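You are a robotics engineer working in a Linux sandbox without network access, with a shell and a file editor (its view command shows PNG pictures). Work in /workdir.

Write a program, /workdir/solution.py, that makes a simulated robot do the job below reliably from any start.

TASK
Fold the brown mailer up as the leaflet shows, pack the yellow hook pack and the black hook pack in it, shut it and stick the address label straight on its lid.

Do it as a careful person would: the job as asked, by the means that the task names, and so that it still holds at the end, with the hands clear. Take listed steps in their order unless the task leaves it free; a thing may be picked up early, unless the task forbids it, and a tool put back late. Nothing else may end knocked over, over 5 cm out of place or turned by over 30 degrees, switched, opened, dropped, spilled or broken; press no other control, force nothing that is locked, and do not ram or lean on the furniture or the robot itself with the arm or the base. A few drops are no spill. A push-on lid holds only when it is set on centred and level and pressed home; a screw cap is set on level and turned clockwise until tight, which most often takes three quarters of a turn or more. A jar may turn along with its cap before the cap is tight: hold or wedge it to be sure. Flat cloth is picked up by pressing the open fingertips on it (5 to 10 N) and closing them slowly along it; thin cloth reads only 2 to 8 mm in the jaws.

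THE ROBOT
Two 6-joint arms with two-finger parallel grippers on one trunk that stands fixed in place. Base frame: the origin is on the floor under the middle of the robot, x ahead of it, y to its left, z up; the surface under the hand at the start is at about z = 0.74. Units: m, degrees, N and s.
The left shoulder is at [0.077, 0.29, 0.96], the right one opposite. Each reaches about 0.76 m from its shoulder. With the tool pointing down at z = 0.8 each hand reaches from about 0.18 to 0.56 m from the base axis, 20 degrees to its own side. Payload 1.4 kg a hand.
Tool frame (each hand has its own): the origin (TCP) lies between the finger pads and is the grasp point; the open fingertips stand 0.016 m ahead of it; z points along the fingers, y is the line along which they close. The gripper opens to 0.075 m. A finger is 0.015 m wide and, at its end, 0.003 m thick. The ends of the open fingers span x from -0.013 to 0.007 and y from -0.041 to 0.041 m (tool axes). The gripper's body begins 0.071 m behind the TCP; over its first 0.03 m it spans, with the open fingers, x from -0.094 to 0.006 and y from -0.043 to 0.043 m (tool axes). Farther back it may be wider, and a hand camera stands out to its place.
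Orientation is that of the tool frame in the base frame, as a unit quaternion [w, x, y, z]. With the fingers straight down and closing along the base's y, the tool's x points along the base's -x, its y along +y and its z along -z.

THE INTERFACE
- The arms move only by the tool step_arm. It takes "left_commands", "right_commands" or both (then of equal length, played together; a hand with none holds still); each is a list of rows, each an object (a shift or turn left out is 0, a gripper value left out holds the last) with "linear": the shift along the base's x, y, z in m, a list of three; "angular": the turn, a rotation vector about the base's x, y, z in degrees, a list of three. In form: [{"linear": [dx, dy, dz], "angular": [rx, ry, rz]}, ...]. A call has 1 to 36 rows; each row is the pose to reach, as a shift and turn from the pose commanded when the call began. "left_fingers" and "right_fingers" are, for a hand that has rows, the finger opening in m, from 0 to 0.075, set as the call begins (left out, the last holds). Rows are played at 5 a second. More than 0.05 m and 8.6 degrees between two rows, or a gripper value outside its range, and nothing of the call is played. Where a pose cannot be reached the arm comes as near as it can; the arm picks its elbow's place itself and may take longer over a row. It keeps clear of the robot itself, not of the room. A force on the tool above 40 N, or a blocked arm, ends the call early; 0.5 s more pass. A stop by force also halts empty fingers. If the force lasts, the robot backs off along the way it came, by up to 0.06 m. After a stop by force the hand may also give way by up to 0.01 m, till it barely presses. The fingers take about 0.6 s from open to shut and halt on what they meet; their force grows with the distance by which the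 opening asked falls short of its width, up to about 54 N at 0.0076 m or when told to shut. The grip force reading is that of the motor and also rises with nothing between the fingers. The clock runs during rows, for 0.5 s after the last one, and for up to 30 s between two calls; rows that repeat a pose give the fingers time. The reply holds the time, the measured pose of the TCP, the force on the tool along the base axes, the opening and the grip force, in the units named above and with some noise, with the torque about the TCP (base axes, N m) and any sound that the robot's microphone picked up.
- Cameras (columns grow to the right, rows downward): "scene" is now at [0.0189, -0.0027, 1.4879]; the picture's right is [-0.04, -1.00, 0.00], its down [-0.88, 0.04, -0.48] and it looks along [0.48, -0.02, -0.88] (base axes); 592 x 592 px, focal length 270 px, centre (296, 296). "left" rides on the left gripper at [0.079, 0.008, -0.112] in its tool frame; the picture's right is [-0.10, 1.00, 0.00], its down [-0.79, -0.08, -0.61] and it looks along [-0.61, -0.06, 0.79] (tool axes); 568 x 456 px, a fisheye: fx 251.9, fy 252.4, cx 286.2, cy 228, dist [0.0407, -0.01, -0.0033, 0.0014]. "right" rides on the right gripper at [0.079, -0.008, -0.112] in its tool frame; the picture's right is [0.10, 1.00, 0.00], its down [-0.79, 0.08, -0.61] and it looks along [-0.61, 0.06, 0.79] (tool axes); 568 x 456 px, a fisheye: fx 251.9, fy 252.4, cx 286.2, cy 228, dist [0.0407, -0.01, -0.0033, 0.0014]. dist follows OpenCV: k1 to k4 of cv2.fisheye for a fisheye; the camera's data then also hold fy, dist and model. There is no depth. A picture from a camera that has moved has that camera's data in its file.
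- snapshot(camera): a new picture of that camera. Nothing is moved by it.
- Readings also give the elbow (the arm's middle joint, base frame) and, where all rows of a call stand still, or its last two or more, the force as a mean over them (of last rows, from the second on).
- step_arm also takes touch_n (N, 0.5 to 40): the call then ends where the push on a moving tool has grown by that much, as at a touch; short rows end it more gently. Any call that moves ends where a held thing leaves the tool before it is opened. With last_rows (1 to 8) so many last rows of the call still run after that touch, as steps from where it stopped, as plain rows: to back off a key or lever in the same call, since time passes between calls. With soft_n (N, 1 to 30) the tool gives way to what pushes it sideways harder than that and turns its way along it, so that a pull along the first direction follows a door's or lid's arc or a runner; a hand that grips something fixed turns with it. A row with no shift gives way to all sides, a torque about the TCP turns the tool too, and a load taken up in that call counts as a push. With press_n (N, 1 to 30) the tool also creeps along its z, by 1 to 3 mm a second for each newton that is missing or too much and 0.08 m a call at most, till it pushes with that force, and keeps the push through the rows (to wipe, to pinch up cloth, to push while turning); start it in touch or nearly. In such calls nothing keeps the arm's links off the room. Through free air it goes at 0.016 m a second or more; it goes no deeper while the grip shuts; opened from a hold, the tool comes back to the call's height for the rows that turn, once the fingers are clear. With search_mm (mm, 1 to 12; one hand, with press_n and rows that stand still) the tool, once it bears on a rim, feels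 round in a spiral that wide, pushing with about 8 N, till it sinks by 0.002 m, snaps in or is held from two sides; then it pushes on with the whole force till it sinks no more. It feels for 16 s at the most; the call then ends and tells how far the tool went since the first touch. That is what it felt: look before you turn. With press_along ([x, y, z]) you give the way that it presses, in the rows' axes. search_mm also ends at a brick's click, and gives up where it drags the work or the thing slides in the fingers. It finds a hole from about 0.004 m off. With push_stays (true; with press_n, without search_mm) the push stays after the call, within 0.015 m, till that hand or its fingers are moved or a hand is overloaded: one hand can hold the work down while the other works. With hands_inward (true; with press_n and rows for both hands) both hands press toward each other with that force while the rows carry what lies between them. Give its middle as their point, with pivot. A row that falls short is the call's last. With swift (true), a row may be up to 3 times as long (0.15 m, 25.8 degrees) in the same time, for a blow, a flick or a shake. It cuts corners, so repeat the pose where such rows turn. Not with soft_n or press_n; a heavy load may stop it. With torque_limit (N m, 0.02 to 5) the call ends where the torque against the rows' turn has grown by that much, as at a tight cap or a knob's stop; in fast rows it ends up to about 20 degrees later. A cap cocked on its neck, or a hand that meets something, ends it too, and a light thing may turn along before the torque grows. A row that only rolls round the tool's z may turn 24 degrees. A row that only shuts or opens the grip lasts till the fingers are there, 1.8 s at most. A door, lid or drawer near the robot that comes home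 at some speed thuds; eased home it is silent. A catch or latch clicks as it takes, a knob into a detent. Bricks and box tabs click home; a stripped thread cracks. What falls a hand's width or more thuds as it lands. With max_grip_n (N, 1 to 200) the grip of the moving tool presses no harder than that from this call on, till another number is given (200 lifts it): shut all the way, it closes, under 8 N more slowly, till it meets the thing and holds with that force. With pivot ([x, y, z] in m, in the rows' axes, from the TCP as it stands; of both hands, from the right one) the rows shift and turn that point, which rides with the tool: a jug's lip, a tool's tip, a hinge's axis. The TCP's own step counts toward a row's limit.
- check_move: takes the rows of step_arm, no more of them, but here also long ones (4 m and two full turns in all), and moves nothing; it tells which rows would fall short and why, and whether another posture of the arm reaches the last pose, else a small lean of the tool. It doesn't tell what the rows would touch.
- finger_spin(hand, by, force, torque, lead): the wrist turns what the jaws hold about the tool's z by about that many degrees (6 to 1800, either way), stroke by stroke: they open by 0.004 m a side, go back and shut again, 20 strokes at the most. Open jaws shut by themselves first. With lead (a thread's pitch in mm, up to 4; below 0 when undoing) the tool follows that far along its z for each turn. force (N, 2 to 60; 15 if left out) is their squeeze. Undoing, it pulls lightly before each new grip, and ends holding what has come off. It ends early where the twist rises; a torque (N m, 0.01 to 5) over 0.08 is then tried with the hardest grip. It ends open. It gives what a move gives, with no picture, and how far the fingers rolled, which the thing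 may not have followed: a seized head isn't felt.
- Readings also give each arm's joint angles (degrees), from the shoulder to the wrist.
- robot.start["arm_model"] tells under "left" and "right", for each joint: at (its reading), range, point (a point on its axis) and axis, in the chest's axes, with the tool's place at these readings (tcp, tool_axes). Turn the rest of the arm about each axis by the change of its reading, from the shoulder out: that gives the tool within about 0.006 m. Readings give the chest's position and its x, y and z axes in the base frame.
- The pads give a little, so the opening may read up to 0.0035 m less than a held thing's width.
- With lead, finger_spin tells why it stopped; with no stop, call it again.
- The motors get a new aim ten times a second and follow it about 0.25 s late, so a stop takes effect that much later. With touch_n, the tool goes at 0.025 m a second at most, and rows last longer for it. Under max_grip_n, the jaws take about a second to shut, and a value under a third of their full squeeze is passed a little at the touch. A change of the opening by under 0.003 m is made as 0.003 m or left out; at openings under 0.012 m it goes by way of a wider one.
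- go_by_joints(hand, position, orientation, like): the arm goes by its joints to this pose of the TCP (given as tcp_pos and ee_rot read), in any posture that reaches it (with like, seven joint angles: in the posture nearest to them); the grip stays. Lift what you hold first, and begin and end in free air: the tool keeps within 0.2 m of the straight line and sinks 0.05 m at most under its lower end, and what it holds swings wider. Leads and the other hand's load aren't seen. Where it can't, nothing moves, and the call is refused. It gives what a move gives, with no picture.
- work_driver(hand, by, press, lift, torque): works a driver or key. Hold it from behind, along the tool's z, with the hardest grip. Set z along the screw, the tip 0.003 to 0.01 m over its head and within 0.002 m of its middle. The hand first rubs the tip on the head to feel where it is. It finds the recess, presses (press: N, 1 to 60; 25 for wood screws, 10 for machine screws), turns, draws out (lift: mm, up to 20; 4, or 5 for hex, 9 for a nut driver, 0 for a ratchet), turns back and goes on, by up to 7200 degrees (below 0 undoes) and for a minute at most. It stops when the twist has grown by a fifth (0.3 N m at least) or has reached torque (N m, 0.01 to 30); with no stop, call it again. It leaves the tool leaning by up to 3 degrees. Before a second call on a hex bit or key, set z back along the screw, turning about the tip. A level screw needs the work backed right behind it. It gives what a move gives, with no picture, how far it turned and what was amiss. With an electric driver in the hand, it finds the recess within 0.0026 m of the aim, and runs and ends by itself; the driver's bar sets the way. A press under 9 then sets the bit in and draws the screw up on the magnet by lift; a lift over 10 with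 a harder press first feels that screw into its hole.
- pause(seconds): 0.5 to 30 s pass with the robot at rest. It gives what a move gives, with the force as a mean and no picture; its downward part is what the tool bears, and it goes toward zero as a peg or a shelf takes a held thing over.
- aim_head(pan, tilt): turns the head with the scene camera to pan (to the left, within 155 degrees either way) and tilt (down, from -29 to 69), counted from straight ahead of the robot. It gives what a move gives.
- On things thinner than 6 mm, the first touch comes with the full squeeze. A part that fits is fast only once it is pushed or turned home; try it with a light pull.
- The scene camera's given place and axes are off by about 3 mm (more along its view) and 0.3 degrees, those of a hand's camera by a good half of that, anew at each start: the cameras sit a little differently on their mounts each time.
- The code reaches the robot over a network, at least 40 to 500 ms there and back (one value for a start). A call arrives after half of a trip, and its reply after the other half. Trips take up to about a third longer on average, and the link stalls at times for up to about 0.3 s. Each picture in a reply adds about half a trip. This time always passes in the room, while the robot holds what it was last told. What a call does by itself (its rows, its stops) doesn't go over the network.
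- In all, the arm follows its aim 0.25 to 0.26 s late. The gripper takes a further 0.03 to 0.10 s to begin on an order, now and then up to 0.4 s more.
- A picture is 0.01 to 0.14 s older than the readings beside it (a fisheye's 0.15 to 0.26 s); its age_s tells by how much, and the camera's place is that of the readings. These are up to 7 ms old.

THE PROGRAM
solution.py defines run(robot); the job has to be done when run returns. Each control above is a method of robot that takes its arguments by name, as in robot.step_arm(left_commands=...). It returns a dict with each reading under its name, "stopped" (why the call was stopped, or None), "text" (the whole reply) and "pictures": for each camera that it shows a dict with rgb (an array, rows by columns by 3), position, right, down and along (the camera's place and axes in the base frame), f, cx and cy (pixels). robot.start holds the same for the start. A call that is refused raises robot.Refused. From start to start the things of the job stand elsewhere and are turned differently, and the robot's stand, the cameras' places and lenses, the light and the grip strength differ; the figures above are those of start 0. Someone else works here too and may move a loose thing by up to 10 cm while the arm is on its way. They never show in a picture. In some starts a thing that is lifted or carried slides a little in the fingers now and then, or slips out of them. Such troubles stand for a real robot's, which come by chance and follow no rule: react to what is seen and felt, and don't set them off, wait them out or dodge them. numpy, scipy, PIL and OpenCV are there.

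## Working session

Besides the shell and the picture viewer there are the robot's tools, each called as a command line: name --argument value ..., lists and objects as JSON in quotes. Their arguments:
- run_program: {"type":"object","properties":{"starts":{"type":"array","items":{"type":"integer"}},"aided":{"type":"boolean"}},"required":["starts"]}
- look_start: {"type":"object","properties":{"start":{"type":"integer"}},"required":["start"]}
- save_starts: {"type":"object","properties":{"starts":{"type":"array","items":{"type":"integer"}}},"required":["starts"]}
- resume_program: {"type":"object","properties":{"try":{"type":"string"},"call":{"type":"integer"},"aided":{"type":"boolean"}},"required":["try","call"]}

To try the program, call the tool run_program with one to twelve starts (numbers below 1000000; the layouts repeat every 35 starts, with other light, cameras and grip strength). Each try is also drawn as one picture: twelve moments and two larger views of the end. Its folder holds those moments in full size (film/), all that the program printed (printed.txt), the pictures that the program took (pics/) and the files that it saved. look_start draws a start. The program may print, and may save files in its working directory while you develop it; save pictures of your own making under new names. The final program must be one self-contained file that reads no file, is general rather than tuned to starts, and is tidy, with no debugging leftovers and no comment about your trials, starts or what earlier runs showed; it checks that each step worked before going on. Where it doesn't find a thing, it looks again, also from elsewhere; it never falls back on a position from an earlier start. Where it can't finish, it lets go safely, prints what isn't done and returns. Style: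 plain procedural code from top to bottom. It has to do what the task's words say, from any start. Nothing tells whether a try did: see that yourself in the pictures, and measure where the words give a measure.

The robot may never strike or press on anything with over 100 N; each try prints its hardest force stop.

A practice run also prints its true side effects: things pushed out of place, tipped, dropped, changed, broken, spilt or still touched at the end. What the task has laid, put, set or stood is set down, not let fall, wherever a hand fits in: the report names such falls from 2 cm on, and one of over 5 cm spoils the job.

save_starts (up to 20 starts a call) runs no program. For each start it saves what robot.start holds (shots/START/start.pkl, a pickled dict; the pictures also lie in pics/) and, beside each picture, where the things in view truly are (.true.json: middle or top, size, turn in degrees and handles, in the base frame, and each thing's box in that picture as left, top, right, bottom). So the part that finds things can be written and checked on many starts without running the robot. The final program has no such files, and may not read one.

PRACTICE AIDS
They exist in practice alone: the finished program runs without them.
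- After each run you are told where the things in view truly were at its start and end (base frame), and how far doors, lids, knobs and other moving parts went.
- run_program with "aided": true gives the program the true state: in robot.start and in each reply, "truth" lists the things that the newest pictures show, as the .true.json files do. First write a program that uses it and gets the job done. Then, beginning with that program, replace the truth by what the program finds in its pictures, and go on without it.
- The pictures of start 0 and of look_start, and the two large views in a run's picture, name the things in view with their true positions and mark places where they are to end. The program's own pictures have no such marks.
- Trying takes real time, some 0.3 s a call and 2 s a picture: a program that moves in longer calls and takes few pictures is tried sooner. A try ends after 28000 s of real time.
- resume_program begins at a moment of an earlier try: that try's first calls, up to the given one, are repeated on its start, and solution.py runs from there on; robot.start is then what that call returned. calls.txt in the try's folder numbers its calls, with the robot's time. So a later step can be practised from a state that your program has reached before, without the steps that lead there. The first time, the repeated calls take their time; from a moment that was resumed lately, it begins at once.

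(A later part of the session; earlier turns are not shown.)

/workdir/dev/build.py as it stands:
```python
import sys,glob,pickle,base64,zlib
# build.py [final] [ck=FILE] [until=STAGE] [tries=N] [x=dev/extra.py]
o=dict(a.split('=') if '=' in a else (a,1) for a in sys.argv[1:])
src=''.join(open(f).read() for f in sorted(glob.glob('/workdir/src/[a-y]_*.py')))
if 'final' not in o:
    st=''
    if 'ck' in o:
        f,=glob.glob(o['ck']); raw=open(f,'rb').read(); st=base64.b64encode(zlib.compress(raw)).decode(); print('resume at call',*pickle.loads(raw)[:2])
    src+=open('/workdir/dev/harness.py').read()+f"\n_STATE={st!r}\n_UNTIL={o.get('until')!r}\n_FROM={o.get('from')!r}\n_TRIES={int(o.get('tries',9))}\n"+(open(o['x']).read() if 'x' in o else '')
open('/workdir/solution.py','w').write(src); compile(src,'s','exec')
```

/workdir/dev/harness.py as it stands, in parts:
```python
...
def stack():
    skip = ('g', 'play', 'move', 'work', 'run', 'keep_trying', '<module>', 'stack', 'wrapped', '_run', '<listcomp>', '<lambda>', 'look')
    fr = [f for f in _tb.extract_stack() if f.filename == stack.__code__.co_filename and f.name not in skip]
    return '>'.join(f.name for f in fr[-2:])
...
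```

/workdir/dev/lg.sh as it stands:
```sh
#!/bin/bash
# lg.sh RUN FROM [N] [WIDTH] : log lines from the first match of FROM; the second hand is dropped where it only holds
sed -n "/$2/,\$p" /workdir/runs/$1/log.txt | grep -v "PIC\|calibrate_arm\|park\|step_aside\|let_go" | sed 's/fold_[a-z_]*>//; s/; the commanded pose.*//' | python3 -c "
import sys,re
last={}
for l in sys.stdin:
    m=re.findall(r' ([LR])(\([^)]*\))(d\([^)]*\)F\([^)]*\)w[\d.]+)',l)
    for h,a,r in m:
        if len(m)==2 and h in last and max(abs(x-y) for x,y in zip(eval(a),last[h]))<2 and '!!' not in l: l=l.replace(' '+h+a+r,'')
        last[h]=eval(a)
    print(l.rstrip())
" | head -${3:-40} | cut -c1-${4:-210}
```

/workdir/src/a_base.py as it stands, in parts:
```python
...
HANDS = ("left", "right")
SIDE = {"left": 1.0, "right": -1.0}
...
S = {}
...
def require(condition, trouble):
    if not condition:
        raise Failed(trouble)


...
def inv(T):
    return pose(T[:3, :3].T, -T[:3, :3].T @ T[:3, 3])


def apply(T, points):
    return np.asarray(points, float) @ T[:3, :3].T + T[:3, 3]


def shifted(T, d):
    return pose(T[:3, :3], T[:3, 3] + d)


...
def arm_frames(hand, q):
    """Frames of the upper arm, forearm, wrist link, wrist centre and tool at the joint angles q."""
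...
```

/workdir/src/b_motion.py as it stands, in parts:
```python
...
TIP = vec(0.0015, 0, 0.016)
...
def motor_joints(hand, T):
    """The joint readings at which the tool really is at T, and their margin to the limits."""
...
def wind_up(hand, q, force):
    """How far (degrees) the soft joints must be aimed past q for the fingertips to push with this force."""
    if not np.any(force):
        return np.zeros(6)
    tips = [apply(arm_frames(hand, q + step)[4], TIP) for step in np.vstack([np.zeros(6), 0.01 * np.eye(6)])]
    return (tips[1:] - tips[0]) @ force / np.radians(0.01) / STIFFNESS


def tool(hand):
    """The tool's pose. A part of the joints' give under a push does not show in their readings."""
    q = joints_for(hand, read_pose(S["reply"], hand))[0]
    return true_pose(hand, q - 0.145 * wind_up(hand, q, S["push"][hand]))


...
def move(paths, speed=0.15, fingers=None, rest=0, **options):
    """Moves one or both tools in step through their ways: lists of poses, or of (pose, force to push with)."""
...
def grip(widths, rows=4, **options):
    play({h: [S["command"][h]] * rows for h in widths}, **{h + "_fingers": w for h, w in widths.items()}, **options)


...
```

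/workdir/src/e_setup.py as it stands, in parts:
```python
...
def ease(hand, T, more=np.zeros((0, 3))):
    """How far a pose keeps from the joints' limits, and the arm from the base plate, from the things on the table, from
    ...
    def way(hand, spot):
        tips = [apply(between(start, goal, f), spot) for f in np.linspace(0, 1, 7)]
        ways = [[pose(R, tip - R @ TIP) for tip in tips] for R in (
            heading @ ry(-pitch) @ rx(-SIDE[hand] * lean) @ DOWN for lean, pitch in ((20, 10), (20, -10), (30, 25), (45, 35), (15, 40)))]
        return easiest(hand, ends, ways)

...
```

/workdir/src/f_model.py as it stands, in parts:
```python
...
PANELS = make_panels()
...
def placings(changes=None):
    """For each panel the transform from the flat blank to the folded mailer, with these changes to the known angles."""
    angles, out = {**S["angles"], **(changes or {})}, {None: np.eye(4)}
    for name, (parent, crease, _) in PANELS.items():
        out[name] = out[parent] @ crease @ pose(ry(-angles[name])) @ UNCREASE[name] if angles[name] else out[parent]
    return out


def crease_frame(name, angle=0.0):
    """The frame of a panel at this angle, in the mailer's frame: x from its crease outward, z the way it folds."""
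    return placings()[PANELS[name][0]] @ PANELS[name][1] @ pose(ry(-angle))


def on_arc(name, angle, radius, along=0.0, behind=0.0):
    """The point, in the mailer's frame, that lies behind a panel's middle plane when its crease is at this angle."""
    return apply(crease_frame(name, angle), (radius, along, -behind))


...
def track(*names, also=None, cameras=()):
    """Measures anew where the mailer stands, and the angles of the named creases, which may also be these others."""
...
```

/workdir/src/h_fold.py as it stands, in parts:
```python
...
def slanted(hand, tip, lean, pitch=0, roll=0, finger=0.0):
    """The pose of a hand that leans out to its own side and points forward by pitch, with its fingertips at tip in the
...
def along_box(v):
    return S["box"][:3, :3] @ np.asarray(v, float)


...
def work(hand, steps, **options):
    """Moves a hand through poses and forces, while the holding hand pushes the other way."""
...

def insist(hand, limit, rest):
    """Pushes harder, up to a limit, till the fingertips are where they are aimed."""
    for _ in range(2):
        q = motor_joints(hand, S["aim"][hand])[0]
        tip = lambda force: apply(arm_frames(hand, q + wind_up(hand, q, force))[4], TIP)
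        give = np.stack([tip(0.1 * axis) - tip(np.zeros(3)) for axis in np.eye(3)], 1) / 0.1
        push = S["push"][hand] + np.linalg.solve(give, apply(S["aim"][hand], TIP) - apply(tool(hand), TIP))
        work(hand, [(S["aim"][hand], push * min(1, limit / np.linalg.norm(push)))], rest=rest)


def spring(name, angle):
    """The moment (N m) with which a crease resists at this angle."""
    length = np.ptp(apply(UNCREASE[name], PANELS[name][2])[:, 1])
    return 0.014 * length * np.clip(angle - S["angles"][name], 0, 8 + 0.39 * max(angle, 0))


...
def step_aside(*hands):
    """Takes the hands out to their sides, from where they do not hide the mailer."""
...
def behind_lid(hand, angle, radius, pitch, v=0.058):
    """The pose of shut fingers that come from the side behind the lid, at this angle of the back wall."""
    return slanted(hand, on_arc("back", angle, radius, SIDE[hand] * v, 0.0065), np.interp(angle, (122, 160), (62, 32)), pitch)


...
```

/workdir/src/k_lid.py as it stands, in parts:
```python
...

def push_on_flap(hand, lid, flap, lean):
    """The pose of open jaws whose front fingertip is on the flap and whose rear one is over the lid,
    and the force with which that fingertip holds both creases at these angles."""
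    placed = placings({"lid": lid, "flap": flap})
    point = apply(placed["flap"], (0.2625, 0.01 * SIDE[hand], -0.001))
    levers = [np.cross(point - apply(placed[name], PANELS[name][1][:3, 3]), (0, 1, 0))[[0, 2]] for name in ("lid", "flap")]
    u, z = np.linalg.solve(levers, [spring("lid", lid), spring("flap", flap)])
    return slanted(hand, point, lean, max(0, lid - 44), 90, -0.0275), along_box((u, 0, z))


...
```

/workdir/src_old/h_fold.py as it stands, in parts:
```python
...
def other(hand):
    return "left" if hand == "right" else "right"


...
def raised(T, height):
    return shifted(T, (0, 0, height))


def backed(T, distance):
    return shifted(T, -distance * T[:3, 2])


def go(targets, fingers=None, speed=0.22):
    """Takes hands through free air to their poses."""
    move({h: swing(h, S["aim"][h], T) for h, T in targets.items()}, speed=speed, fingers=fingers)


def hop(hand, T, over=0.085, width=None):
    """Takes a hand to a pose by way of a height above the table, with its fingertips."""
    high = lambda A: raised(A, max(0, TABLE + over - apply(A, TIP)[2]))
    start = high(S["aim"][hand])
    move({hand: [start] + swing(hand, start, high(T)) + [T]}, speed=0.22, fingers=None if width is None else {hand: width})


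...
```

View /workdir/runs/090_start0/film.png

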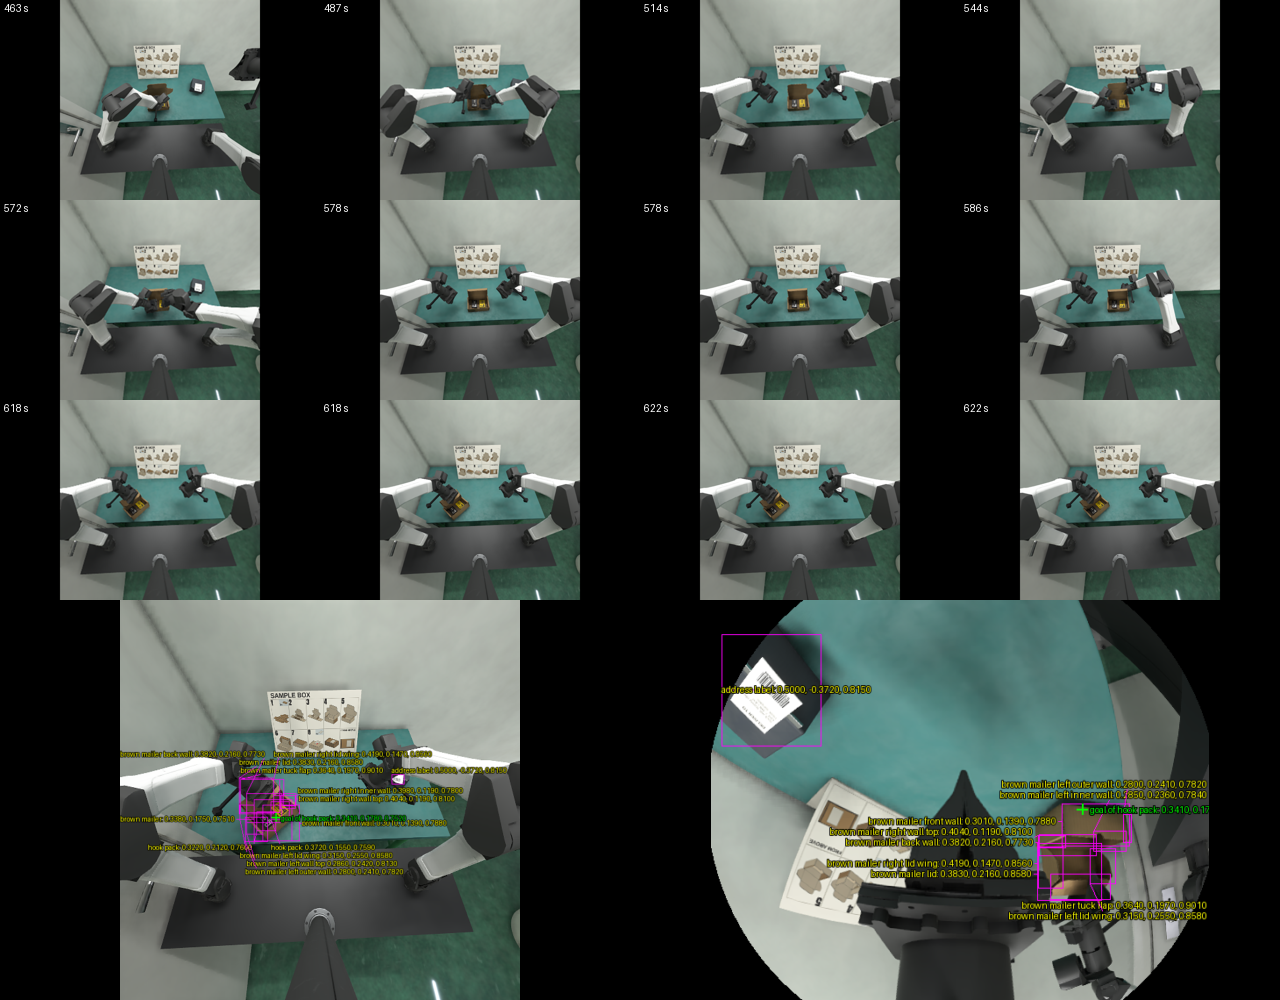

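```bash
cd /workdir; python3 - <<'E'
p='src/k_lid.py'; s=open(p).read()
a=s.index('def push_on_flap')
s=s[:a]+'''def over_ridge(hand, lid, flap, lean):
    """The pose of open jaws whose front fingertip is on the flap and whose rear one is on the lid, or over it."""
    point = apply(placings({"lid": lid, "flap": flap})["flap"], (0.2605, 0.01 * SIDE[hand], -0.001))
    depth = apply(inv(crease_frame("lid", lid)), point)[2] + 0.0025
    return slanted(hand, point, lean, max(0, lid - np.degrees(np.arccos(depth / 0.042))), 90, -0.021)


def shut_lid():
    """With the other hand behind the mailer, pushes the flap in with the front finger and leads the lid down with
    the rear one till the flap is behind the front wall; then presses the lid home."""
    lid, flap = S["angles"]["lid"], S["angles"]["flap"]
    on_lid = lambda hand, lid, pitch, lean: slanted(hand, on_arc("lid", lid, 0.076, 0.01 * SIDE[hand], 0.0025), lean, pitch, 90, 0.021)
    behind = lambda hand: behind_lid(hand, 90, 0.052, 0, -0.01)
    hand, lean = max(((h, lean) for lean in (25, 35, 45) for h in HANDS), key=lambda way: min(
        8, ease(way[0], raised(over_ridge(way[0], lid, flap, way[1]), 0.03)), ease(way[0], on_lid(way[0], 90, -8, way[1])),
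        ease(other(way[0]), behind(other(way[0])))))
    holder = other(hand)
    stop, clear = shifted(behind(holder), along_box((-0.004, 0, 0))), shifted(behind(holder), along_box((0.02, 0, 0)))
    go(holder, backed(clear, 0.13), 0)
    move({holder: [clear, stop]}, speed=0.08, rest=2)
    track()
    hop(hand, raised(over_ridge(hand, lid, flap, lean), 0.02), 0.2, 0.042)
    for a, b in ((0, 0), (15, 58), (26, 67), (31, 78), (34, 90), (36, 100), (39, 110), (44, 116), (49, 118), (54, 118), (58, 118), (62, 118), (66, 116)):
        follow({hand: over_ridge(hand, max(lid, a), max(flap, b), lean), holder: stop})
    for a, pitch in ((69, 36), (73, 28), (78, 12), (84, 0), (88, -8)):
        follow({hand: on_lid(hand, a, pitch, lean), holder: stop})
    home = on_lid(hand, 90, -8, lean)
    move({hand: [(home, (0, 0, -7))], holder: clear}, speed=0.05, rest=3)
    move({hand: home}, fingers={hand: 0.075}, rest=2)
    move({hand: raised(home, 0.09), holder: backed(clear, 0.08)}, speed=0.08)
    S["angles"].update(lid=90, flap=90)
    step_aside(*HANDS)
    track("lid", "flap", also={"lid": 50, "flap": 50}, cameras=HANDS)
    require(S["angles"]["lid"] > 76, "the lid did not stay shut")
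'''
open(p,'w').write(s)
p='src/h_fold.py'; s=open(p).read()
a=s.index('def insist'); b=s.index('def spring')
s=s[:a]+'''def firmer(hand, limit, share=1.0):
    """The force, up to a limit, to push with so that the fingertips get to where they are aimed."""
    q = motor_joints(hand, S["aim"][hand])[0]
    tip = lambda force: apply(arm_frames(hand, q + wind_up(hand, q, force))[4], TIP)
    give = np.stack([tip(0.1 * axis) - tip(np.zeros(3)) for axis in np.eye(3)], 1) / 0.1
    push = S["push"][hand] + share * np.linalg.solve(give, apply(S["aim"][hand], TIP) - apply(tool(hand), TIP))
    return push * min(1, limit / (np.linalg.norm(push) + 1e-9))


def insist(hand, limit, rest):
    """Pushes harder, up to a limit, till the fingertips are where they are aimed."""
    for _ in range(2):
        work(hand, [(S["aim"][hand], firmer(hand, limit))], rest=rest)


def follow(poses):
    """Takes the hands a short step on, pushing as hard as the step before has shown to be needed."""
    move({hand: [(T, firmer(hand, 5, 0.8))] for hand, T in poses.items()}, speed=0.05)


'''+s[b:]
open(p,'w').write(s)
E
python3 dev/build.py ck='runs/089_start0/ck_*_shut_lid.pkl' tries=1 until=stick_label
```

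```text
resume at call 267 shut_lid
```

resume_program --try "089_start0" --call 267 --aided true

```text
start 0: the program ran to its end; ended at 622 s after 30 calls; force stops 0; side effects: none; picture: runs/091_start0/film.png
truly, at the start (base frame, m): brown mailer middle [0.391, 0.018, 0.741], turned -100.0 degrees; hook pack middle [0.32, 0.259, 0.749], turned -74.0 degrees; brown mailer inside top [0.395, 0.017, 0.743], turned -100.0 degrees; hook pack middle [0.467, 0.33, 0.749], turned 12.0 degrees; address label middle [0.5, -0.372, 0.815], turned -109.0 degrees; brown mailer right front ear middle [0.287, -0.075, 0.741], turned to -0.0 degrees (shut 90.0, open 0.0); brown mailer right outer wall middle [0.37, -0.099, 0.741], turned to -0.0 degrees (shut 90.0, open 0.0); brown mailer right wall top middle [0.364, -0.133, 0.741], turned to 0.0 degrees (shut 90.0, open 0.0); brown mailer right inner wall middle [0.358, -0.165, 0.741], turned to 0.0 degrees (shut 90.0, open 0.0); brown mailer front wall middle [0.306, 0.033, 0.741], turned to 0.0 degrees (shut 90.0, open 0.0); brown mailer right back ear middle [0.456, -0.106, 0.741], turned to 0.0 degrees (shut 90.0, open 0.0); brown mailer left front ear middle [0.327, 0.141, 0.741], turned to -0.0 degrees (shut 90.0, open 0.0); brown mailer back wall middle [0.477, 0.002, 0.741], turned to -0.0 degrees (shut 90.0, open 0.0); brown mailer left outer wall middle [0.413, 0.135, 0.741], turned to -0.0 degrees (shut 90.0, open 0.0); brown mailer left wall top middle [0.419, 0.168, 0.741], turned to 0.0 degrees (shut 90.0, open 0.0); brown mailer left inner wall middle [0.425, 0.201, 0.741], turned to 0.0 degrees (shut 90.0, open 0.0)
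truly, at the end (base frame, m): brown mailer middle [0.351, -0.005, 0.741], turned -89.0 degrees; hook pack middle [0.357, -0.043, 0.752], turned 0.0 degrees; address label middle [0.5, -0.372, 0.815], turned -109.0 degrees; brown mailer right wall top middle [0.352, -0.09, 0.802], turned to 93.6 degrees (shut 90.0, open 0.0); brown mailer left wall top middle [0.349, 0.08, 0.803], turned to 79.7 degrees (shut 90.0, open 0.0); brown mailer right lid wing middle [0.349, -0.08, 0.818], turned to 95.7 degrees (shut 90.0, open 0.0); brown mailer left lid wing middle [0.347, 0.07, 0.818], turned to 95.4 degrees (shut 90.0, open 0.0); brown mailer right outer wall middle [0.352, -0.094, 0.772], turned to 89.6 degrees (shut 90.0, open 0.0); brown mailer left outer wall middle [0.349, 0.083, 0.772], turned to 89.6 degrees (shut 90.0, open 0.0); brown mailer right inner wall middle [0.352, -0.087, 0.772], turned to 85.7 degrees (shut 90.0, open 0.0); brown mailer left inner wall middle [0.349, 0.076, 0.774], turned to 99.5 degrees (shut 90.0, open 0.0); brown mailer lid middle [0.362, -0.005, 0.835], turned to 52.3 degrees (shut 90.0, open 0.0); brown mailer tuck flap middle [0.291, -0.006, 0.865], turned to 43.0 degrees (shut 90.0, open 0.0); brown mailer front wall middle [0.295, -0.006, 0.772], turned to 90.7 degrees (shut 90.0, open 0.0); label feeder middle [0.538, -0.385, 0.777], turned -109.0 degrees; door lever middle [0.089, 0.464, 1.021], turned to -0.0 degrees (shut 0.0, open 40.0)
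truly, parts that move: brown mailer right front ear turns from 90 (shut) to 0 (open) degrees: -0 at the start, -0 to -0 on the way, -0 at the end; brown mailer right outer wall turns from 90 (shut) to 0 (open) degrees: -0 at the start, -0 to 89.6 on the way, 89.6 at the end; brown mailer right wall top turns from 90 (shut) to 0 (open) degrees: 0 at the start, 0 to 93.6 on the way, 93.6 at the end; brown mailer right inner wall turns from 90 (shut) to 0 (open) degrees: 0 at the start, 0 to 85.7 on the way, 85.7 at the end; brown mailer front wall turns from 90 (shut) to 0 (open) degrees: 0 at the start, 0 to 90.7 on the way, 90.7 at the end; brown mailer right back ear turns from 90 (shut) to 0 (open) degrees: 0 at the start, 0 to 0 on the way, 0 at the end; brown mailer left front ear turns from 90 (shut) to 0 (open) degrees: -0 at the start, -0 to -0 on the way, -0 at the end; brown mailer back wall turns from 90 (shut) to 0 (open) degrees: -0 at the start, -0 to 91.3 on the way, 91.2 at the end
[296] shut_lid F=91 Lid=52 T=43 lo=90 lt=80 li=100 ro=90 rt=94 ri=86 lw=95 rw=96
Failed('the lid did not stay shut')
calls 297 t=619 F=91 Lid=52 T=43 lo=90 lt=80 li=100 ro=90 rt=94 ri=86 lw=95 rw=96
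```

```bash
cd /workdir; dev/lg.sh 091_start0 "===== shut_lid" 36 150
```

```text
===== shut_lid t=0 F=90 Lid=-2 T=50 lo=90 lt=80 li=100 ro=90 rt=94 ri=86 lw=96 rw=96
268 shut_lid>go R(83,-105,115)d(1,2,1)F(-1,1,2)w0.0 | B=91 Lid=-2 T=50 lo=90 lt=80 li=100 ro=90 rt=94 ri=86 lw=96 rw=96 box-2,-3,-0
269 shut_lid R(59,10,54)d(-1,0,-1)F(3,0,-2)w0.0 | F=90 box-5,-3,-1
   track 0.93 box-2,-2,-0 at [370.3  -1. ] 1
271 shut_lid>hop L(52,10,214)d(-6,2,-2)F(-3,3,-2)w40.3 |  box-2,-2,-0
272 shut_lid>follow L(49,10,193)d(-0,1,4)F(3,-2,2)w40.3 R(62,12,54)d(-1,0,-1)F(1,0,-2)w0.0 | T=56 box-2,-2,-0
273 shut_lid>follow L(15,10,180)d(3,-0,2)F(4,-1,2)w40.3 | Lid=10 T=66 box-2,-2,-0
274 shut_lid>follow L(-7,10,161)d(4,-1,3)F(3,-1,4)w40.3 | Lid=21 T=74 box-3,-3,-0
275 shut_lid>follow L(-14,10,147)d(-1,-1,4)F(3,-2,4)w40.6 | Lid=29 box-3,-3,-0
276 shut_lid>follow L(-15,10,136)d(-7,-0,0)F(3,-3,4)w40.6 | Lid=39 box-3,-3,-0
277 shut_lid>follow L(-14,10,129)d(-8,-0,-1)F(2,-1,3)w40.6 | Lid=43 T=79 box+1,-3,-0
278 shut_lid>follow L(-13,10,121)d(-10,0,-4)F(0,-2,6)w40.9 | Lid=49 T=85 box+2,-3,-0
279 shut_lid>follow L(-15,10,112)d(-8,1,-2)F(-0,-3,4)w40.9 | Lid=53 T=90 box+4,-3,-0
280 shut_lid>follow L(-17,10,105)d(-6,0,-2)F(0,-3,3)w40.9 | Lid=58 box+6,-3,-0
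281 shut_lid>follow L(-21,10,99)d(-6,0,-3)F(-0,-5,2)w40.9 | Lid=62 box+6,-3,-0
282 shut_lid>follow L(-23,10,93)d(-6,1,-3)F(0,-4,2)w40.6 | Lid=66 box+5,-4,-1
283 shut_lid>follow L(-25,10,88)d(-7,1,-4)F(-2,-1,0)w40.9 | Lid=70 T=88 box+4,-4,-1
284 shut_lid>follow L(-28,10,82)d(-7,3,-5)F(-0,-4,1)w40.6 | Lid=74 box+2,-3,-2
285 shut_lid>follow L(-32,10,78)d(-8,3,-6)F(-3,1,4)w40.6 | Lid=78 T=83 box+1,-4,-3
286 shut_lid>follow L(-35,10,76)d(-5,1,-4)F(-4,1,-1)w40.6 |  box-1,-6,-3
287 shut_lid>follow L(-39,10,75)d(-2,0,-3)F(-6,3,1)w40.6 | T=68 box-2,-7,-3
288 shut_lid>follow L(-41,10,72)d(1,-3,1)F(-9,4,1)w40.6 | Lid=82 T=57 box-4,-8,-2
289 shut_lid>follow L(-41,10,69)d(19,-8,6)F(-1,-1,2)w40.6 | T=50 box-13,-9,-1
290 shut_lid L(-41,10,67)d(17,-12,4)F(3,-3,10)w40.6 R(86,13,54)d(1,1,2)F(-4,0,1)w0.0 | Lid=86 T=44 box-16,-6,-0
291 shut_lid L(-41,10,67)d(2,-7,5)F(2,-2,5)w74.5 |  box-16,-6,-0
292 shut_lid L(-41,10,157)d(-6,3,-2)F(0,-1,-2)w74.5 R(87,-58,91)d(0,-0,-4)F(-0,1,-3)w0.0 | Lid=52 box-19,-4,-0
   track 0.91 box-2,-4,-0 lid 52/52 flap 42/43 at [352.6  -1.1] 1
FAILED Failed('the lid did not stay shut') F=91 Lid=52 T=43 lo=90 lt=80 li=100 ro=90 rt=94 ri=86 lw=95 rw=96
===== end t=619 cpu=2 F=91 Lid=52 T=43 lo=90 lt=80 li=100 ro=90 rt=94 ri=86 lw=95 rw=96
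```

```bash
cd /workdir; python3 - <<'E'
p='src/k_lid.py'; s=open(p).read()
a=s.index('def over_ridge')
s=s[:a]+'''def over_ridge(hand, lid, flap, lean):
    """The pose of open jaws whose front fingertip is on the flap and whose rear one is on the lid, or over it;
    and the force that holds both creases at these angles."""
    placed = placings({"lid": lid, "flap": flap})
    point = apply(placed["flap"], (0.2625, 0.01 * SIDE[hand], -0.001))
    depth = apply(inv(crease_frame("lid", lid)), point)[2] + 0.0025
    levers = [np.cross(point - apply(placed[name], PANELS[name][1][:3, 3]), (0, 1, 0))[[0, 2]] for name in ("lid", "flap")]
    u, z = np.linalg.solve(levers, [spring("lid", lid), spring("flap", flap)])
    return slanted(hand, point, lean, max(0, lid - np.degrees(np.arccos(depth / 0.042))), 90, -0.021), along_box((0.9 * u, 0, z))


def tuck_flap(hand, lean):
    """Pushes the flap in with the front finger and leads the lid down with the rear one, till the flap is behind the
    front wall. The mailer backs onto the other hand, whose give tells where it is. Gives the lead that the hand needed."""
    box, stop, lead = S["box"], tool(other(hand)), np.zeros(3)
    for way in ((0, 0), (15, 58), (26, 67), (31, 78), (33, 90), (35, 100), (38, 110), (43, 116), (49, 118), (54, 118), (58, 118), (62, 118), (66, 116)):
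        way = np.maximum(way, (S["angles"]["lid"], S["angles"]["flap"]))
        for _ in range(3):
            T, force = over_ridge(hand, *way, lean)
            move({hand: [(shifted(T, lead), force)]}, speed=0.05)
            S["box"] = shifted(box, along_box((max(0, (apply(tool(other(hand)), TIP) - apply(stop, TIP)) @ box[:3, 0]), 0, 0)))
            off = apply(over_ridge(hand, *way, lean)[0], TIP) - apply(tool(hand), TIP)
            lead = np.clip(lead + 0.6 * off, -0.012, 0.012)
            if np.linalg.norm(off) < 0.0035:
                break
    return lead


def shut_lid():
    lid, flap = S["angles"]["lid"], S["angles"]["flap"]
    on_lid = lambda hand, lid, pitch, lean: slanted(hand, on_arc("lid", lid, 0.076, 0.01 * SIDE[hand], 0.0025), lean, pitch, 90, 0.021)
    behind = lambda hand: behind_lid(hand, 90, 0.052, 0, -0.01)
    hand, lean = max(((h, lean) for lean in (25, 35, 45) for h in HANDS), key=lambda way: min(
        8, ease(way[0], raised(over_ridge(way[0], lid, flap, way[1])[0], 0.03)), ease(way[0], on_lid(way[0], 90, -8, way[1])),
        ease(other(way[0]), behind(other(way[0])))))
    holder = other(hand)
    stop, clear = shifted(behind(holder), along_box((-0.004, 0, 0))), shifted(behind(holder), along_box((0.02, 0, 0)))
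    go(holder, backed(clear, 0.13), 0)
    move({holder: [clear, stop]}, speed=0.08, rest=2)
    track()
    hop(hand, raised(over_ridge(hand, lid, flap, lean)[0], 0.02), 0.2, 0.042)
    lead = tuck_flap(hand, lean)
    move({hand: [(shifted(on_lid(hand, a, pitch, lean), share * lead), along_box((2.5 * share, 0, -1.5)))
                 for a, pitch, share in ((69, 36, 1), (73, 28, 0.6), (78, 12, 0), (84, 0, 0), (88, -8, 0))]}, speed=0.05)
    home = on_lid(hand, 90, -8, lean)
    move({hand: [(home, (0, 0, -7))], holder: clear}, speed=0.05, rest=3)
    move({hand: home}, fingers={hand: 0.075}, rest=2)
    move({hand: raised(home, 0.09), holder: backed(clear, 0.08)}, speed=0.08)
    S["angles"].update(lid=90, flap=90)
    step_aside(*HANDS)
    track("lid", "flap", also={"lid": 50, "flap": 50}, cameras=HANDS)
    require(S["angles"]["lid"] > 76, "the lid did not stay shut")
'''
open(p,'w').write(s)
p='src/h_fold.py'; s=open(p).read()
a=s.index('def firmer'); b=s.index('def spring')
s=s[:a]+'''def insist(hand, limit, rest):
    """Pushes harder, up to a limit, till the fingertips are where they are aimed."""
    for _ in range(2):
        q = motor_joints(hand, S["aim"][hand])[0]
        tip = lambda force: apply(arm_frames(hand, q + wind_up(hand, q, force))[4], TIP)
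        give = np.stack([tip(0.1 * axis) - tip(np.zeros(3)) for axis in np.eye(3)], 1) / 0.1
        push = S["push"][hand] + np.linalg.solve(give, apply(S["aim"][hand], TIP) - apply(tool(hand), TIP))
        work(hand, [(S["aim"][hand], push * min(1, limit / np.linalg.norm(push)))], rest=rest)


'''+s[b:]
open(p,'w').write(s)
E
python3 dev/build.py ck='runs/089_start0/ck_*_shut_lid.pkl' tries=1 until=stick_label
```

```text
resume at call 267 shut_lid
```

resume_program --try "089_start0" --call 267 --aided true

```text
start 0: the program ran to its end; ended at 626 s after 34 calls; force stops 0; side effects: none; picture: runs/092_start0/film.png
truly, at the start (base frame, m): brown mailer middle [0.391, 0.018, 0.741], turned -100.0 degrees; hook pack middle [0.32, 0.259, 0.749], turned -74.0 degrees; brown mailer inside top [0.395, 0.017, 0.743], turned -100.0 degrees; hook pack middle [0.467, 0.33, 0.749], turned 12.0 degrees; address label middle [0.5, -0.372, 0.815], turned -109.0 degrees; brown mailer right front ear middle [0.287, -0.075, 0.741], turned to -0.0 degrees (shut 90.0, open 0.0); brown mailer right outer wall middle [0.37, -0.099, 0.741], turned to -0.0 degrees (shut 90.0, open 0.0); brown mailer right wall top middle [0.364, -0.133, 0.741], turned to 0.0 degrees (shut 90.0, open 0.0); brown mailer right inner wall middle [0.358, -0.165, 0.741], turned to 0.0 degrees (shut 90.0, open 0.0); brown mailer front wall middle [0.306, 0.033, 0.741], turned to 0.0 degrees (shut 90.0, open 0.0); brown mailer right back ear middle [0.456, -0.106, 0.741], turned to 0.0 degrees (shut 90.0, open 0.0); brown mailer left front ear middle [0.327, 0.141, 0.741], turned to -0.0 degrees (shut 90.0, open 0.0); brown mailer back wall middle [0.477, 0.002,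 0.741], turned to -0.0 degrees (shut 90.0, open 0.0); brown mailer left outer wall middle [0.413, 0.135, 0.741], turned to -0.0 degrees (shut 90.0, open 0.0); brown mailer left wall top middle [0.419, 0.168, 0.741], turned to 0.0 degrees (shut 90.0, open 0.0); brown mailer left inner wall middle [0.425, 0.201, 0.741], turned to 0.0 degrees (shut 90.0, open 0.0)
truly, at the end (base frame, m): address label middle [0.5, -0.372, 0.815], turned -109.0 degrees; brown mailer right wall top middle [0.375, -0.088, 0.802], turned to 93.6 degrees (shut 90.0, open 0.0); brown mailer left wall top middle [0.373, 0.082, 0.803], turned to 79.7 degrees (shut 90.0, open 0.0); brown mailer right outer wall middle [0.375, -0.092, 0.772], turned to 89.6 degrees (shut 90.0, open 0.0); brown mailer left outer wall middle [0.373, 0.085, 0.772], turned to 89.6 degrees (shut 90.0, open 0.0); brown mailer right inner wall middle [0.375, -0.084, 0.772], turned to 85.7 degrees (shut 90.0, open 0.0); brown mailer left inner wall middle [0.373, 0.078, 0.774], turned to 99.5 degrees (shut 90.0, open 0.0); brown mailer right lid wing middle [0.375, -0.078, 0.778], turned to 95.7 degrees (shut 90.0, open 0.0); brown mailer lid middle [0.374, -0.003, 0.8], turned to 91.5 degrees (shut 90.0, open 0.0); brown mailer front wall middle [0.317, -0.004, 0.772], turned to 89.3 degrees (shut 90.0, open 0.0); label feeder middle [0.538, -0.385, 0.777], turned -109.0 degrees; door lever middle [0.089, 0.464, 1.021], turned to -0.0 degrees (shut 0.0, open 40.0)
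truly, parts that move: brown mailer right front ear turns from 90 (shut) to 0 (open) degrees: -0 at the start, -0 to -0 on the way, -0 at the end; brown mailer right outer wall turns from 90 (shut) to 0 (open) degrees: -0 at the start, -0 to 89.6 on the way, 89.6 at the end; brown mailer right wall top turns from 90 (shut) to 0 (open) degrees: 0 at the start, 0 to 93.6 on the way, 93.6 at the end; brown mailer right inner wall turns from 90 (shut) to 0 (open) degrees: 0 at the start, 0 to 85.7 on the way, 85.7 at the end; brown mailer front wall turns from 90 (shut) to 0 (open) degrees: 0 at the start, 0 to 90 on the way, 89.3 at the end; brown mailer right back ear turns from 90 (shut) to 0 (open) degrees: 0 at the start, 0 to 0 on the way, 0 at the end; brown mailer left front ear turns from 90 (shut) to 0 (open) degrees: -0 at the start, -0 to -0 on the way, -0 at the end; brown mailer back wall turns from 90 (shut) to 0 (open) degrees: -0 at the start, -0 to 91.3 on the way, 90.9 at the end
calls 301 t=625 F=89 Lid=92 T=88 lo=90 lt=80 li=100 ro=90 rt=94 ri=86 rw=96
```

```bash
cd /workdir; dev/lg.sh 092_start0 "shut_lid>hop" 40 130 | sed 's/shut_lid>//'
```

```text
271 hop L(51,10,215)d(-7,3,-1)F(-4,3,-2)w40.3 |  box-2,-2,-0
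272 tuck_flap L(47,10,194)d(-4,2,2)F(4,-2,2)w40.3 | T=60 box-2,-2,-0
273 tuck_flap L(50,9,193)d(-4,3,1)F(-4,4,-1)w40.3 |  box-2,-3,-0
274 tuck_flap L(16,8,179)d(-2,2,2)F(4,-2,2)w40.3 | Lid=11 T=67 box-3,-3,-0
275 tuck_flap L(-6,8,159)d(1,1,4)F(6,-3,4)w40.6 | Lid=21 T=74 box-3,-3,-0
276 tuck_flap L(-8,9,157)d(2,0,4)F(3,-2,3)w40.6 |  box-3,-3,-0
277 tuck_flap L(-17,9,142)d(0,-0,6)F(3,-1,4)w40.6 | Lid=31 box-3,-3,-0
278 tuck_flap L(-16,10,134)d(-5,0,3)F(3,-3,4)w40.6 | Lid=37 T=82 box-3,-3,-0
279 tuck_flap L(-13,10,134)d(-6,1,1)F(-4,3,2)w40.6 |  box-2,-3,-0
280 tuck_flap L(-11,9,136)d(-8,2,-1)F(-5,2,2)w40.6 |  box-2,-3,-0
281 tuck_flap L(-8,9,131)d(-8,2,-0)F(-0,0,4)w40.6 | T=92 box-1,-3,-0
282 tuck_flap L(-5,8,122)d(-10,3,-2)F(-1,-2,6)w40.9 | Lid=42 T=101 box-1,-3,-0
283 tuck_flap L(-3,7,123)d(-12,4,-3)F(-5,4,2)w40.6 |  box-0,-3,-0
284 tuck_flap L(-2,7,125)d(-13,5,-5)F(-5,2,2)w40.6 | T=104 box-1,-3,-0
285 tuck_flap L(-3,6,117)d(-11,6,-5)F(1,-3,3)w40.6 | Lid=46 T=112 box-1,-3,-0
286 tuck_flap L(-6,5,109)d(-10,6,-3)F(1,-2,3)w40.6 | Lid=49 T=116 box-2,-3,-0
287 tuck_flap L(-11,4,102)d(-7,7,-3)F(-0,-2,3)w40.6 | Lid=54 T=118 box-1,-3,-0
288 tuck_flap L(-15,4,96)d(-5,7,-2)F(-0,-1,2)w40.6 | Lid=58 box-1,-3,-0
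289 tuck_flap L(-17,3,95)d(-4,7,-3)F(-1,-1,2)w40.6 |  box-2,-3,-0
290 tuck_flap L(-21,3,90)d(-2,7,-3)F(1,-1,1)w40.6 | Lid=62 box-2,-3,-0
291 tuck_flap L(-26,3,84)d(0,6,-1)F(-2,0,5)w40.6 | Lid=65 box-2,-3,-0
292 tuck_flap L(-28,3,83)d(2,6,-0)F(-0,-1,3)w40.6 |  box-2,-3,-0
293 tuck_flap L(-30,4,82)d(3,5,1)F(-0,-1,2)w40.6 |  box-2,-3,-0
294 shut_lid L(-41,10,69)d(1,-2,1)F(1,-1,3)w40.3 | Lid=87 T=92 box-4,-3,-0
295 shut_lid L(-41,10,67)d(0,-3,-0)F(1,-2,11)w40.3 R(80,13,54)d(1,0,-1)F(-4,0,2)w0.0 | Lid=91 T=88 box-5,-2,-0
296 shut_lid L(-41,10,67)d(-12,2,2)F(1,-2,6)w74.8 |  box-2,-2,-1
297 shut_lid L(-41,10,157)d(-6,1,-3)F(-2,2,-3)w75.1 R(82,-58,91)d(-1,-1,-2)F(1,1,-2)w0.0 |  box-2,-2,-1
   track 0.97  lid 91/92 flap 91/88 at [375.6   1.2] 1
===== end t=625 cpu=2 F=89 Lid=92 T=88 lo=90 lt=80 li=100 ro=90 rt=94 ri=86 rw=96
```

```bash
cd /workdir; python3 - <<'E'
p='src/k_lid.py'; s=open(p).read()
s=s.replace("    move({hand: home}, fingers={hand: 0.075}, rest=2)\n","    move({hand: [home, raised(home, 0.008)]}, speed=0.08)\n    grip({hand: 0.075})\n")
open(p,'w').write(s)
E
python3 dev/build.py ck='runs/092_start0/ck_*_stick_label.pkl' tries=1
```

```text
resume at call 301 stick_label
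```

resume_program --try "092_start0" --call 301 --aided true

```text
start 0: the program ran to its end; ended at 690 s after 35 calls; force stops 0; side effects: none; picture: runs/093_start0/film.png
truly, at the start (base frame, m): brown mailer middle [0.391, 0.018, 0.741], turned -100.0 degrees; hook pack middle [0.32, 0.259, 0.749], turned -74.0 degrees; brown mailer inside top [0.395, 0.017, 0.743], turned -100.0 degrees; hook pack middle [0.467, 0.33, 0.749], turned 12.0 degrees; address label middle [0.5, -0.372, 0.815], turned -109.0 degrees; brown mailer right front ear middle [0.287, -0.075, 0.741], turned to -0.0 degrees (shut 90.0, open 0.0); brown mailer right outer wall middle [0.37, -0.099, 0.741], turned to -0.0 degrees (shut 90.0, open 0.0); brown mailer right wall top middle [0.364, -0.133, 0.741], turned to 0.0 degrees (shut 90.0, open 0.0); brown mailer right inner wall middle [0.358, -0.165, 0.741], turned to 0.0 degrees (shut 90.0, open 0.0); brown mailer front wall middle [0.306, 0.033, 0.741], turned to 0.0 degrees (shut 90.0, open 0.0); brown mailer right back ear middle [0.456, -0.106, 0.741], turned to 0.0 degrees (shut 90.0, open 0.0); brown mailer left front ear middle [0.327, 0.141, 0.741], turned to -0.0 degrees (shut 90.0, open 0.0); brown mailer back wall middle [0.477, 0.002, 0.741], turned to -0.0 degrees (shut 90.0, open 0.0); brown mailer left outer wall middle [0.413, 0.135, 0.741], turned to -0.0 degrees (shut 90.0, open 0.0); brown mailer left wall top middle [0.419, 0.168, 0.741], turned to 0.0 degrees (shut 90.0, open 0.0); brown mailer left inner wall middle [0.425, 0.201, 0.741], turned to 0.0 degrees (shut 90.0, open 0.0)
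truly, at the end (base frame, m): brown mailer middle [0.373, -0.003, 0.741], turned -90.0 degrees; hook pack middle [0.377, -0.042, 0.752], turned -1.0 degrees; hook pack middle [0.382, 0.03, 0.752], turned -3.0 degrees; address label middle [0.376, -0.021, 0.803], turned -89.0 degrees; brown mailer right wall top middle [0.374, -0.088, 0.802], turned to 93.6 degrees (shut 90.0, open 0.0); brown mailer left wall top middle [0.372, 0.082, 0.803], turned to 79.7 degrees (shut 90.0, open 0.0); brown mailer right outer wall middle [0.374, -0.092, 0.772], turned to 89.6 degrees (shut 90.0, open 0.0); brown mailer left outer wall middle [0.372, 0.085, 0.772], turned to 89.6 degrees (shut 90.0, open 0.0); brown mailer right inner wall middle [0.374, -0.084, 0.772], turned to 85.7 degrees (shut 90.0, open 0.0); brown mailer right lid wing middle [0.374, -0.078, 0.778], turned to 95.7 degrees (shut 90.0, open 0.0); brown mailer left inner wall middle [0.372, 0.078, 0.774], turned to 99.5 degrees (shut 90.0, open 0.0); brown mailer left lid wing middle [0.373, 0.072, 0.778], turned to 95.4 degrees (shut 90.0, open 0.0); brown mailer lid middle [0.373, -0.003, 0.8], turned to 91.3 degrees (shut 90.0, open 0.0); brown mailer front wall middle [0.316, -0.004, 0.772], turned to 89.3 degrees (shut 90.0, open 0.0); label feeder middle [0.538, -0.385, 0.777], turned -109.0 degrees; door lever middle [0.089, 0.464, 1.021], turned to -0.0 degrees (shut 0.0, open 40.0)
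truly, parts that move: brown mailer right front ear turns from 90 (shut) to 0 (open) degrees: -0 at the start, -0 to -0 on the way, -0 at the end; brown mailer right outer wall turns from 90 (shut) to 0 (open) degrees: -0 at the start, -0 to 89.6 on the way, 89.6 at the end; brown mailer right wall top turns from 90 (shut) to 0 (open) degrees: 0 at the start, 0 to 93.6 on the way, 93.6 at the end; brown mailer right inner wall turns from 90 (shut) to 0 (open) degrees: 0 at the start, 0 to 85.7 on the way, 85.7 at the end; brown mailer front wall turns from 90 (shut) to 0 (open) degrees: 0 at the start, 0 to 90 on the way, 89.3 at the end; brown mailer right back ear turns from 90 (shut) to 0 (open) degrees: 0 at the start, 0 to 0 on the way, 0 at the end; brown mailer left front ear turns from 90 (shut) to 0 (open) degrees: -0 at the start, -0 to -0 on the way, -0 at the end; brown mailer back wall turns from 90 (shut) to 0 (open) degrees: -0 at the start, -0 to 91.3 on the way, 90.9 at the end
calls 336 t=690 F=89 Lid=91 T=88 lo=90 lt=80 li=100 ro=90 rt=94 ri=86 lw=95 rw=96
```

```bash
cd /workdir; dev/lg.sh 093_start0 "=====" 30 130 | sed 's/stick_label>*//'; python3 dev/build.py tries=1; ls runs/093_start0/film
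```

```text
=====  t=0 F=89 Lid=92 T=88 lo=90 lt=80 li=100 ro=90 rt=94 ri=86 rw=96
   track 0.97 box-1,-4,-0 at [375.1   0.8] 0
305 go R(69,-350,148)d(-1,-0,-1)F(-2,-1,2)w24.1 | F=89 Lid=92 T=88 lt=80 li=100 ro=90 rt=94 ri=86 lw=96 rw=96 box-1,-4
307  R(98,-361,72)d(-1,1,-0)F(-1,0,5)w24.1 |  box-1,-4,-0
308 settle R(98,-361,72)d(-0,1,-2)F(-1,-1,2)w24.1 |  box-1,-4,-0
309 settle R(98,-361,72)d(1,-0,1)F(-1,-0,-2)w24.1 |  box-1,-4,-0
310 grip R(98,-361,72)d(3,-2,7)F(-2,1,-1)w0.3 |  box-1,-4,-0
311  R(70,-352,157)d(-1,-1,1)F(2,-1,-3)w0.3 |  box-1,-4,-0
312 hop R(-19,-20,115)d(-4,0,-1)F(-1,-0,2)w0.3 | lo=90 box-1,-4,-0
313 settle R(-19,-20,115)d(-2,-2,-2)F(-0,1,1)w0.3 |  box-1,-4,-0
314 settle R(-19,-20,115)d(-1,-1,-1)F(-0,-1,-3)w0.3 |  box-1,-4,-0
316  R(-14,-22,112)d(-1,-0,-2)F(-2,1,2)w0.3 |  box-1,-4,-0
317 settle R(-14,-22,112)d(1,0,-2)F(0,2,-2)w0.3 |  box-1,-4,-0
318 settle R(-14,-22,112)d(-1,2,2)F(1,-1,-1)w0.3 |  box-1,-4,-0
319  R(-24,-22,73)d(1,-0,2)F(-2,-2,-2)w0.3 |  box-2,-4,+1
320 hop L(32,-20,80)d(-4,1,0)F(-0,1,3)w0.0 |  box-2,-4,-0
321  L(32,-20,65)d(-5,-0,0)F(-3,1,7)w0.0 |  box-2,-4,-0
322  L(32,-20,73)d(-8,3,-6)F(-0,1,-3)w0.0 |  box-2,-4,-0
323  L(16,-20,65)d(-5,-1,-0)F(2,-1,9)w0.0 |  box-2,-4,-0
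324  R(-24,-22,76)d(2,1,0)F(1,2,-3)w12.2 |  box-2,-4,+1
325  R(-49,-22,84)d(-1,-1,-1)F(1,1,-3)w12.2 |  box-2,-4,+1
326  R(-49,-162,136)d(-1,0,0)F(-0,5,-0)w12.2 |  box-2,-4,+1
327  L(16,-20,73)d(-6,3,-5)F(5,-3,-1)w0.0 |  box-2,-4,+1
328  L(0,-20,65)d(-7,2,-1)F(-1,1,8)w0.0 |  box-2,-4,+1
329  L(0,-20,73)d(-7,5,-6)F(-2,2,-3)w0.0 |  box-2,-4,+1
330  L(-12,-20,65)d(-7,4,-2)F(0,0,7)w0.0 |  box-2,-4,+1
331  L(-12,-20,73)d(-6,6,-4)F(3,-4,-1)w0.0 |  box-2,-4,+1
332  L(-24,-20,65)d(-8,6,-2)F(1,1,8)w0.0 |  box-2,-4,-0
333  L(-24,-20,73)d(-4,4,-4)F(-1,1,-2)w0.0 |  box-2,-4,+1
334  L(-36,-20,65)d(-8,2,-3)F(2,-0,8)w0.0 |  box-2,-4,-0
00_578s.png
01_609s.png
02_609s.png
03_630s.png
04_630s.png
05_631s.png
06_631s.png
07_651s.png
08_651s.png
09_685s.png
10_685s.png
11_690s.png
```

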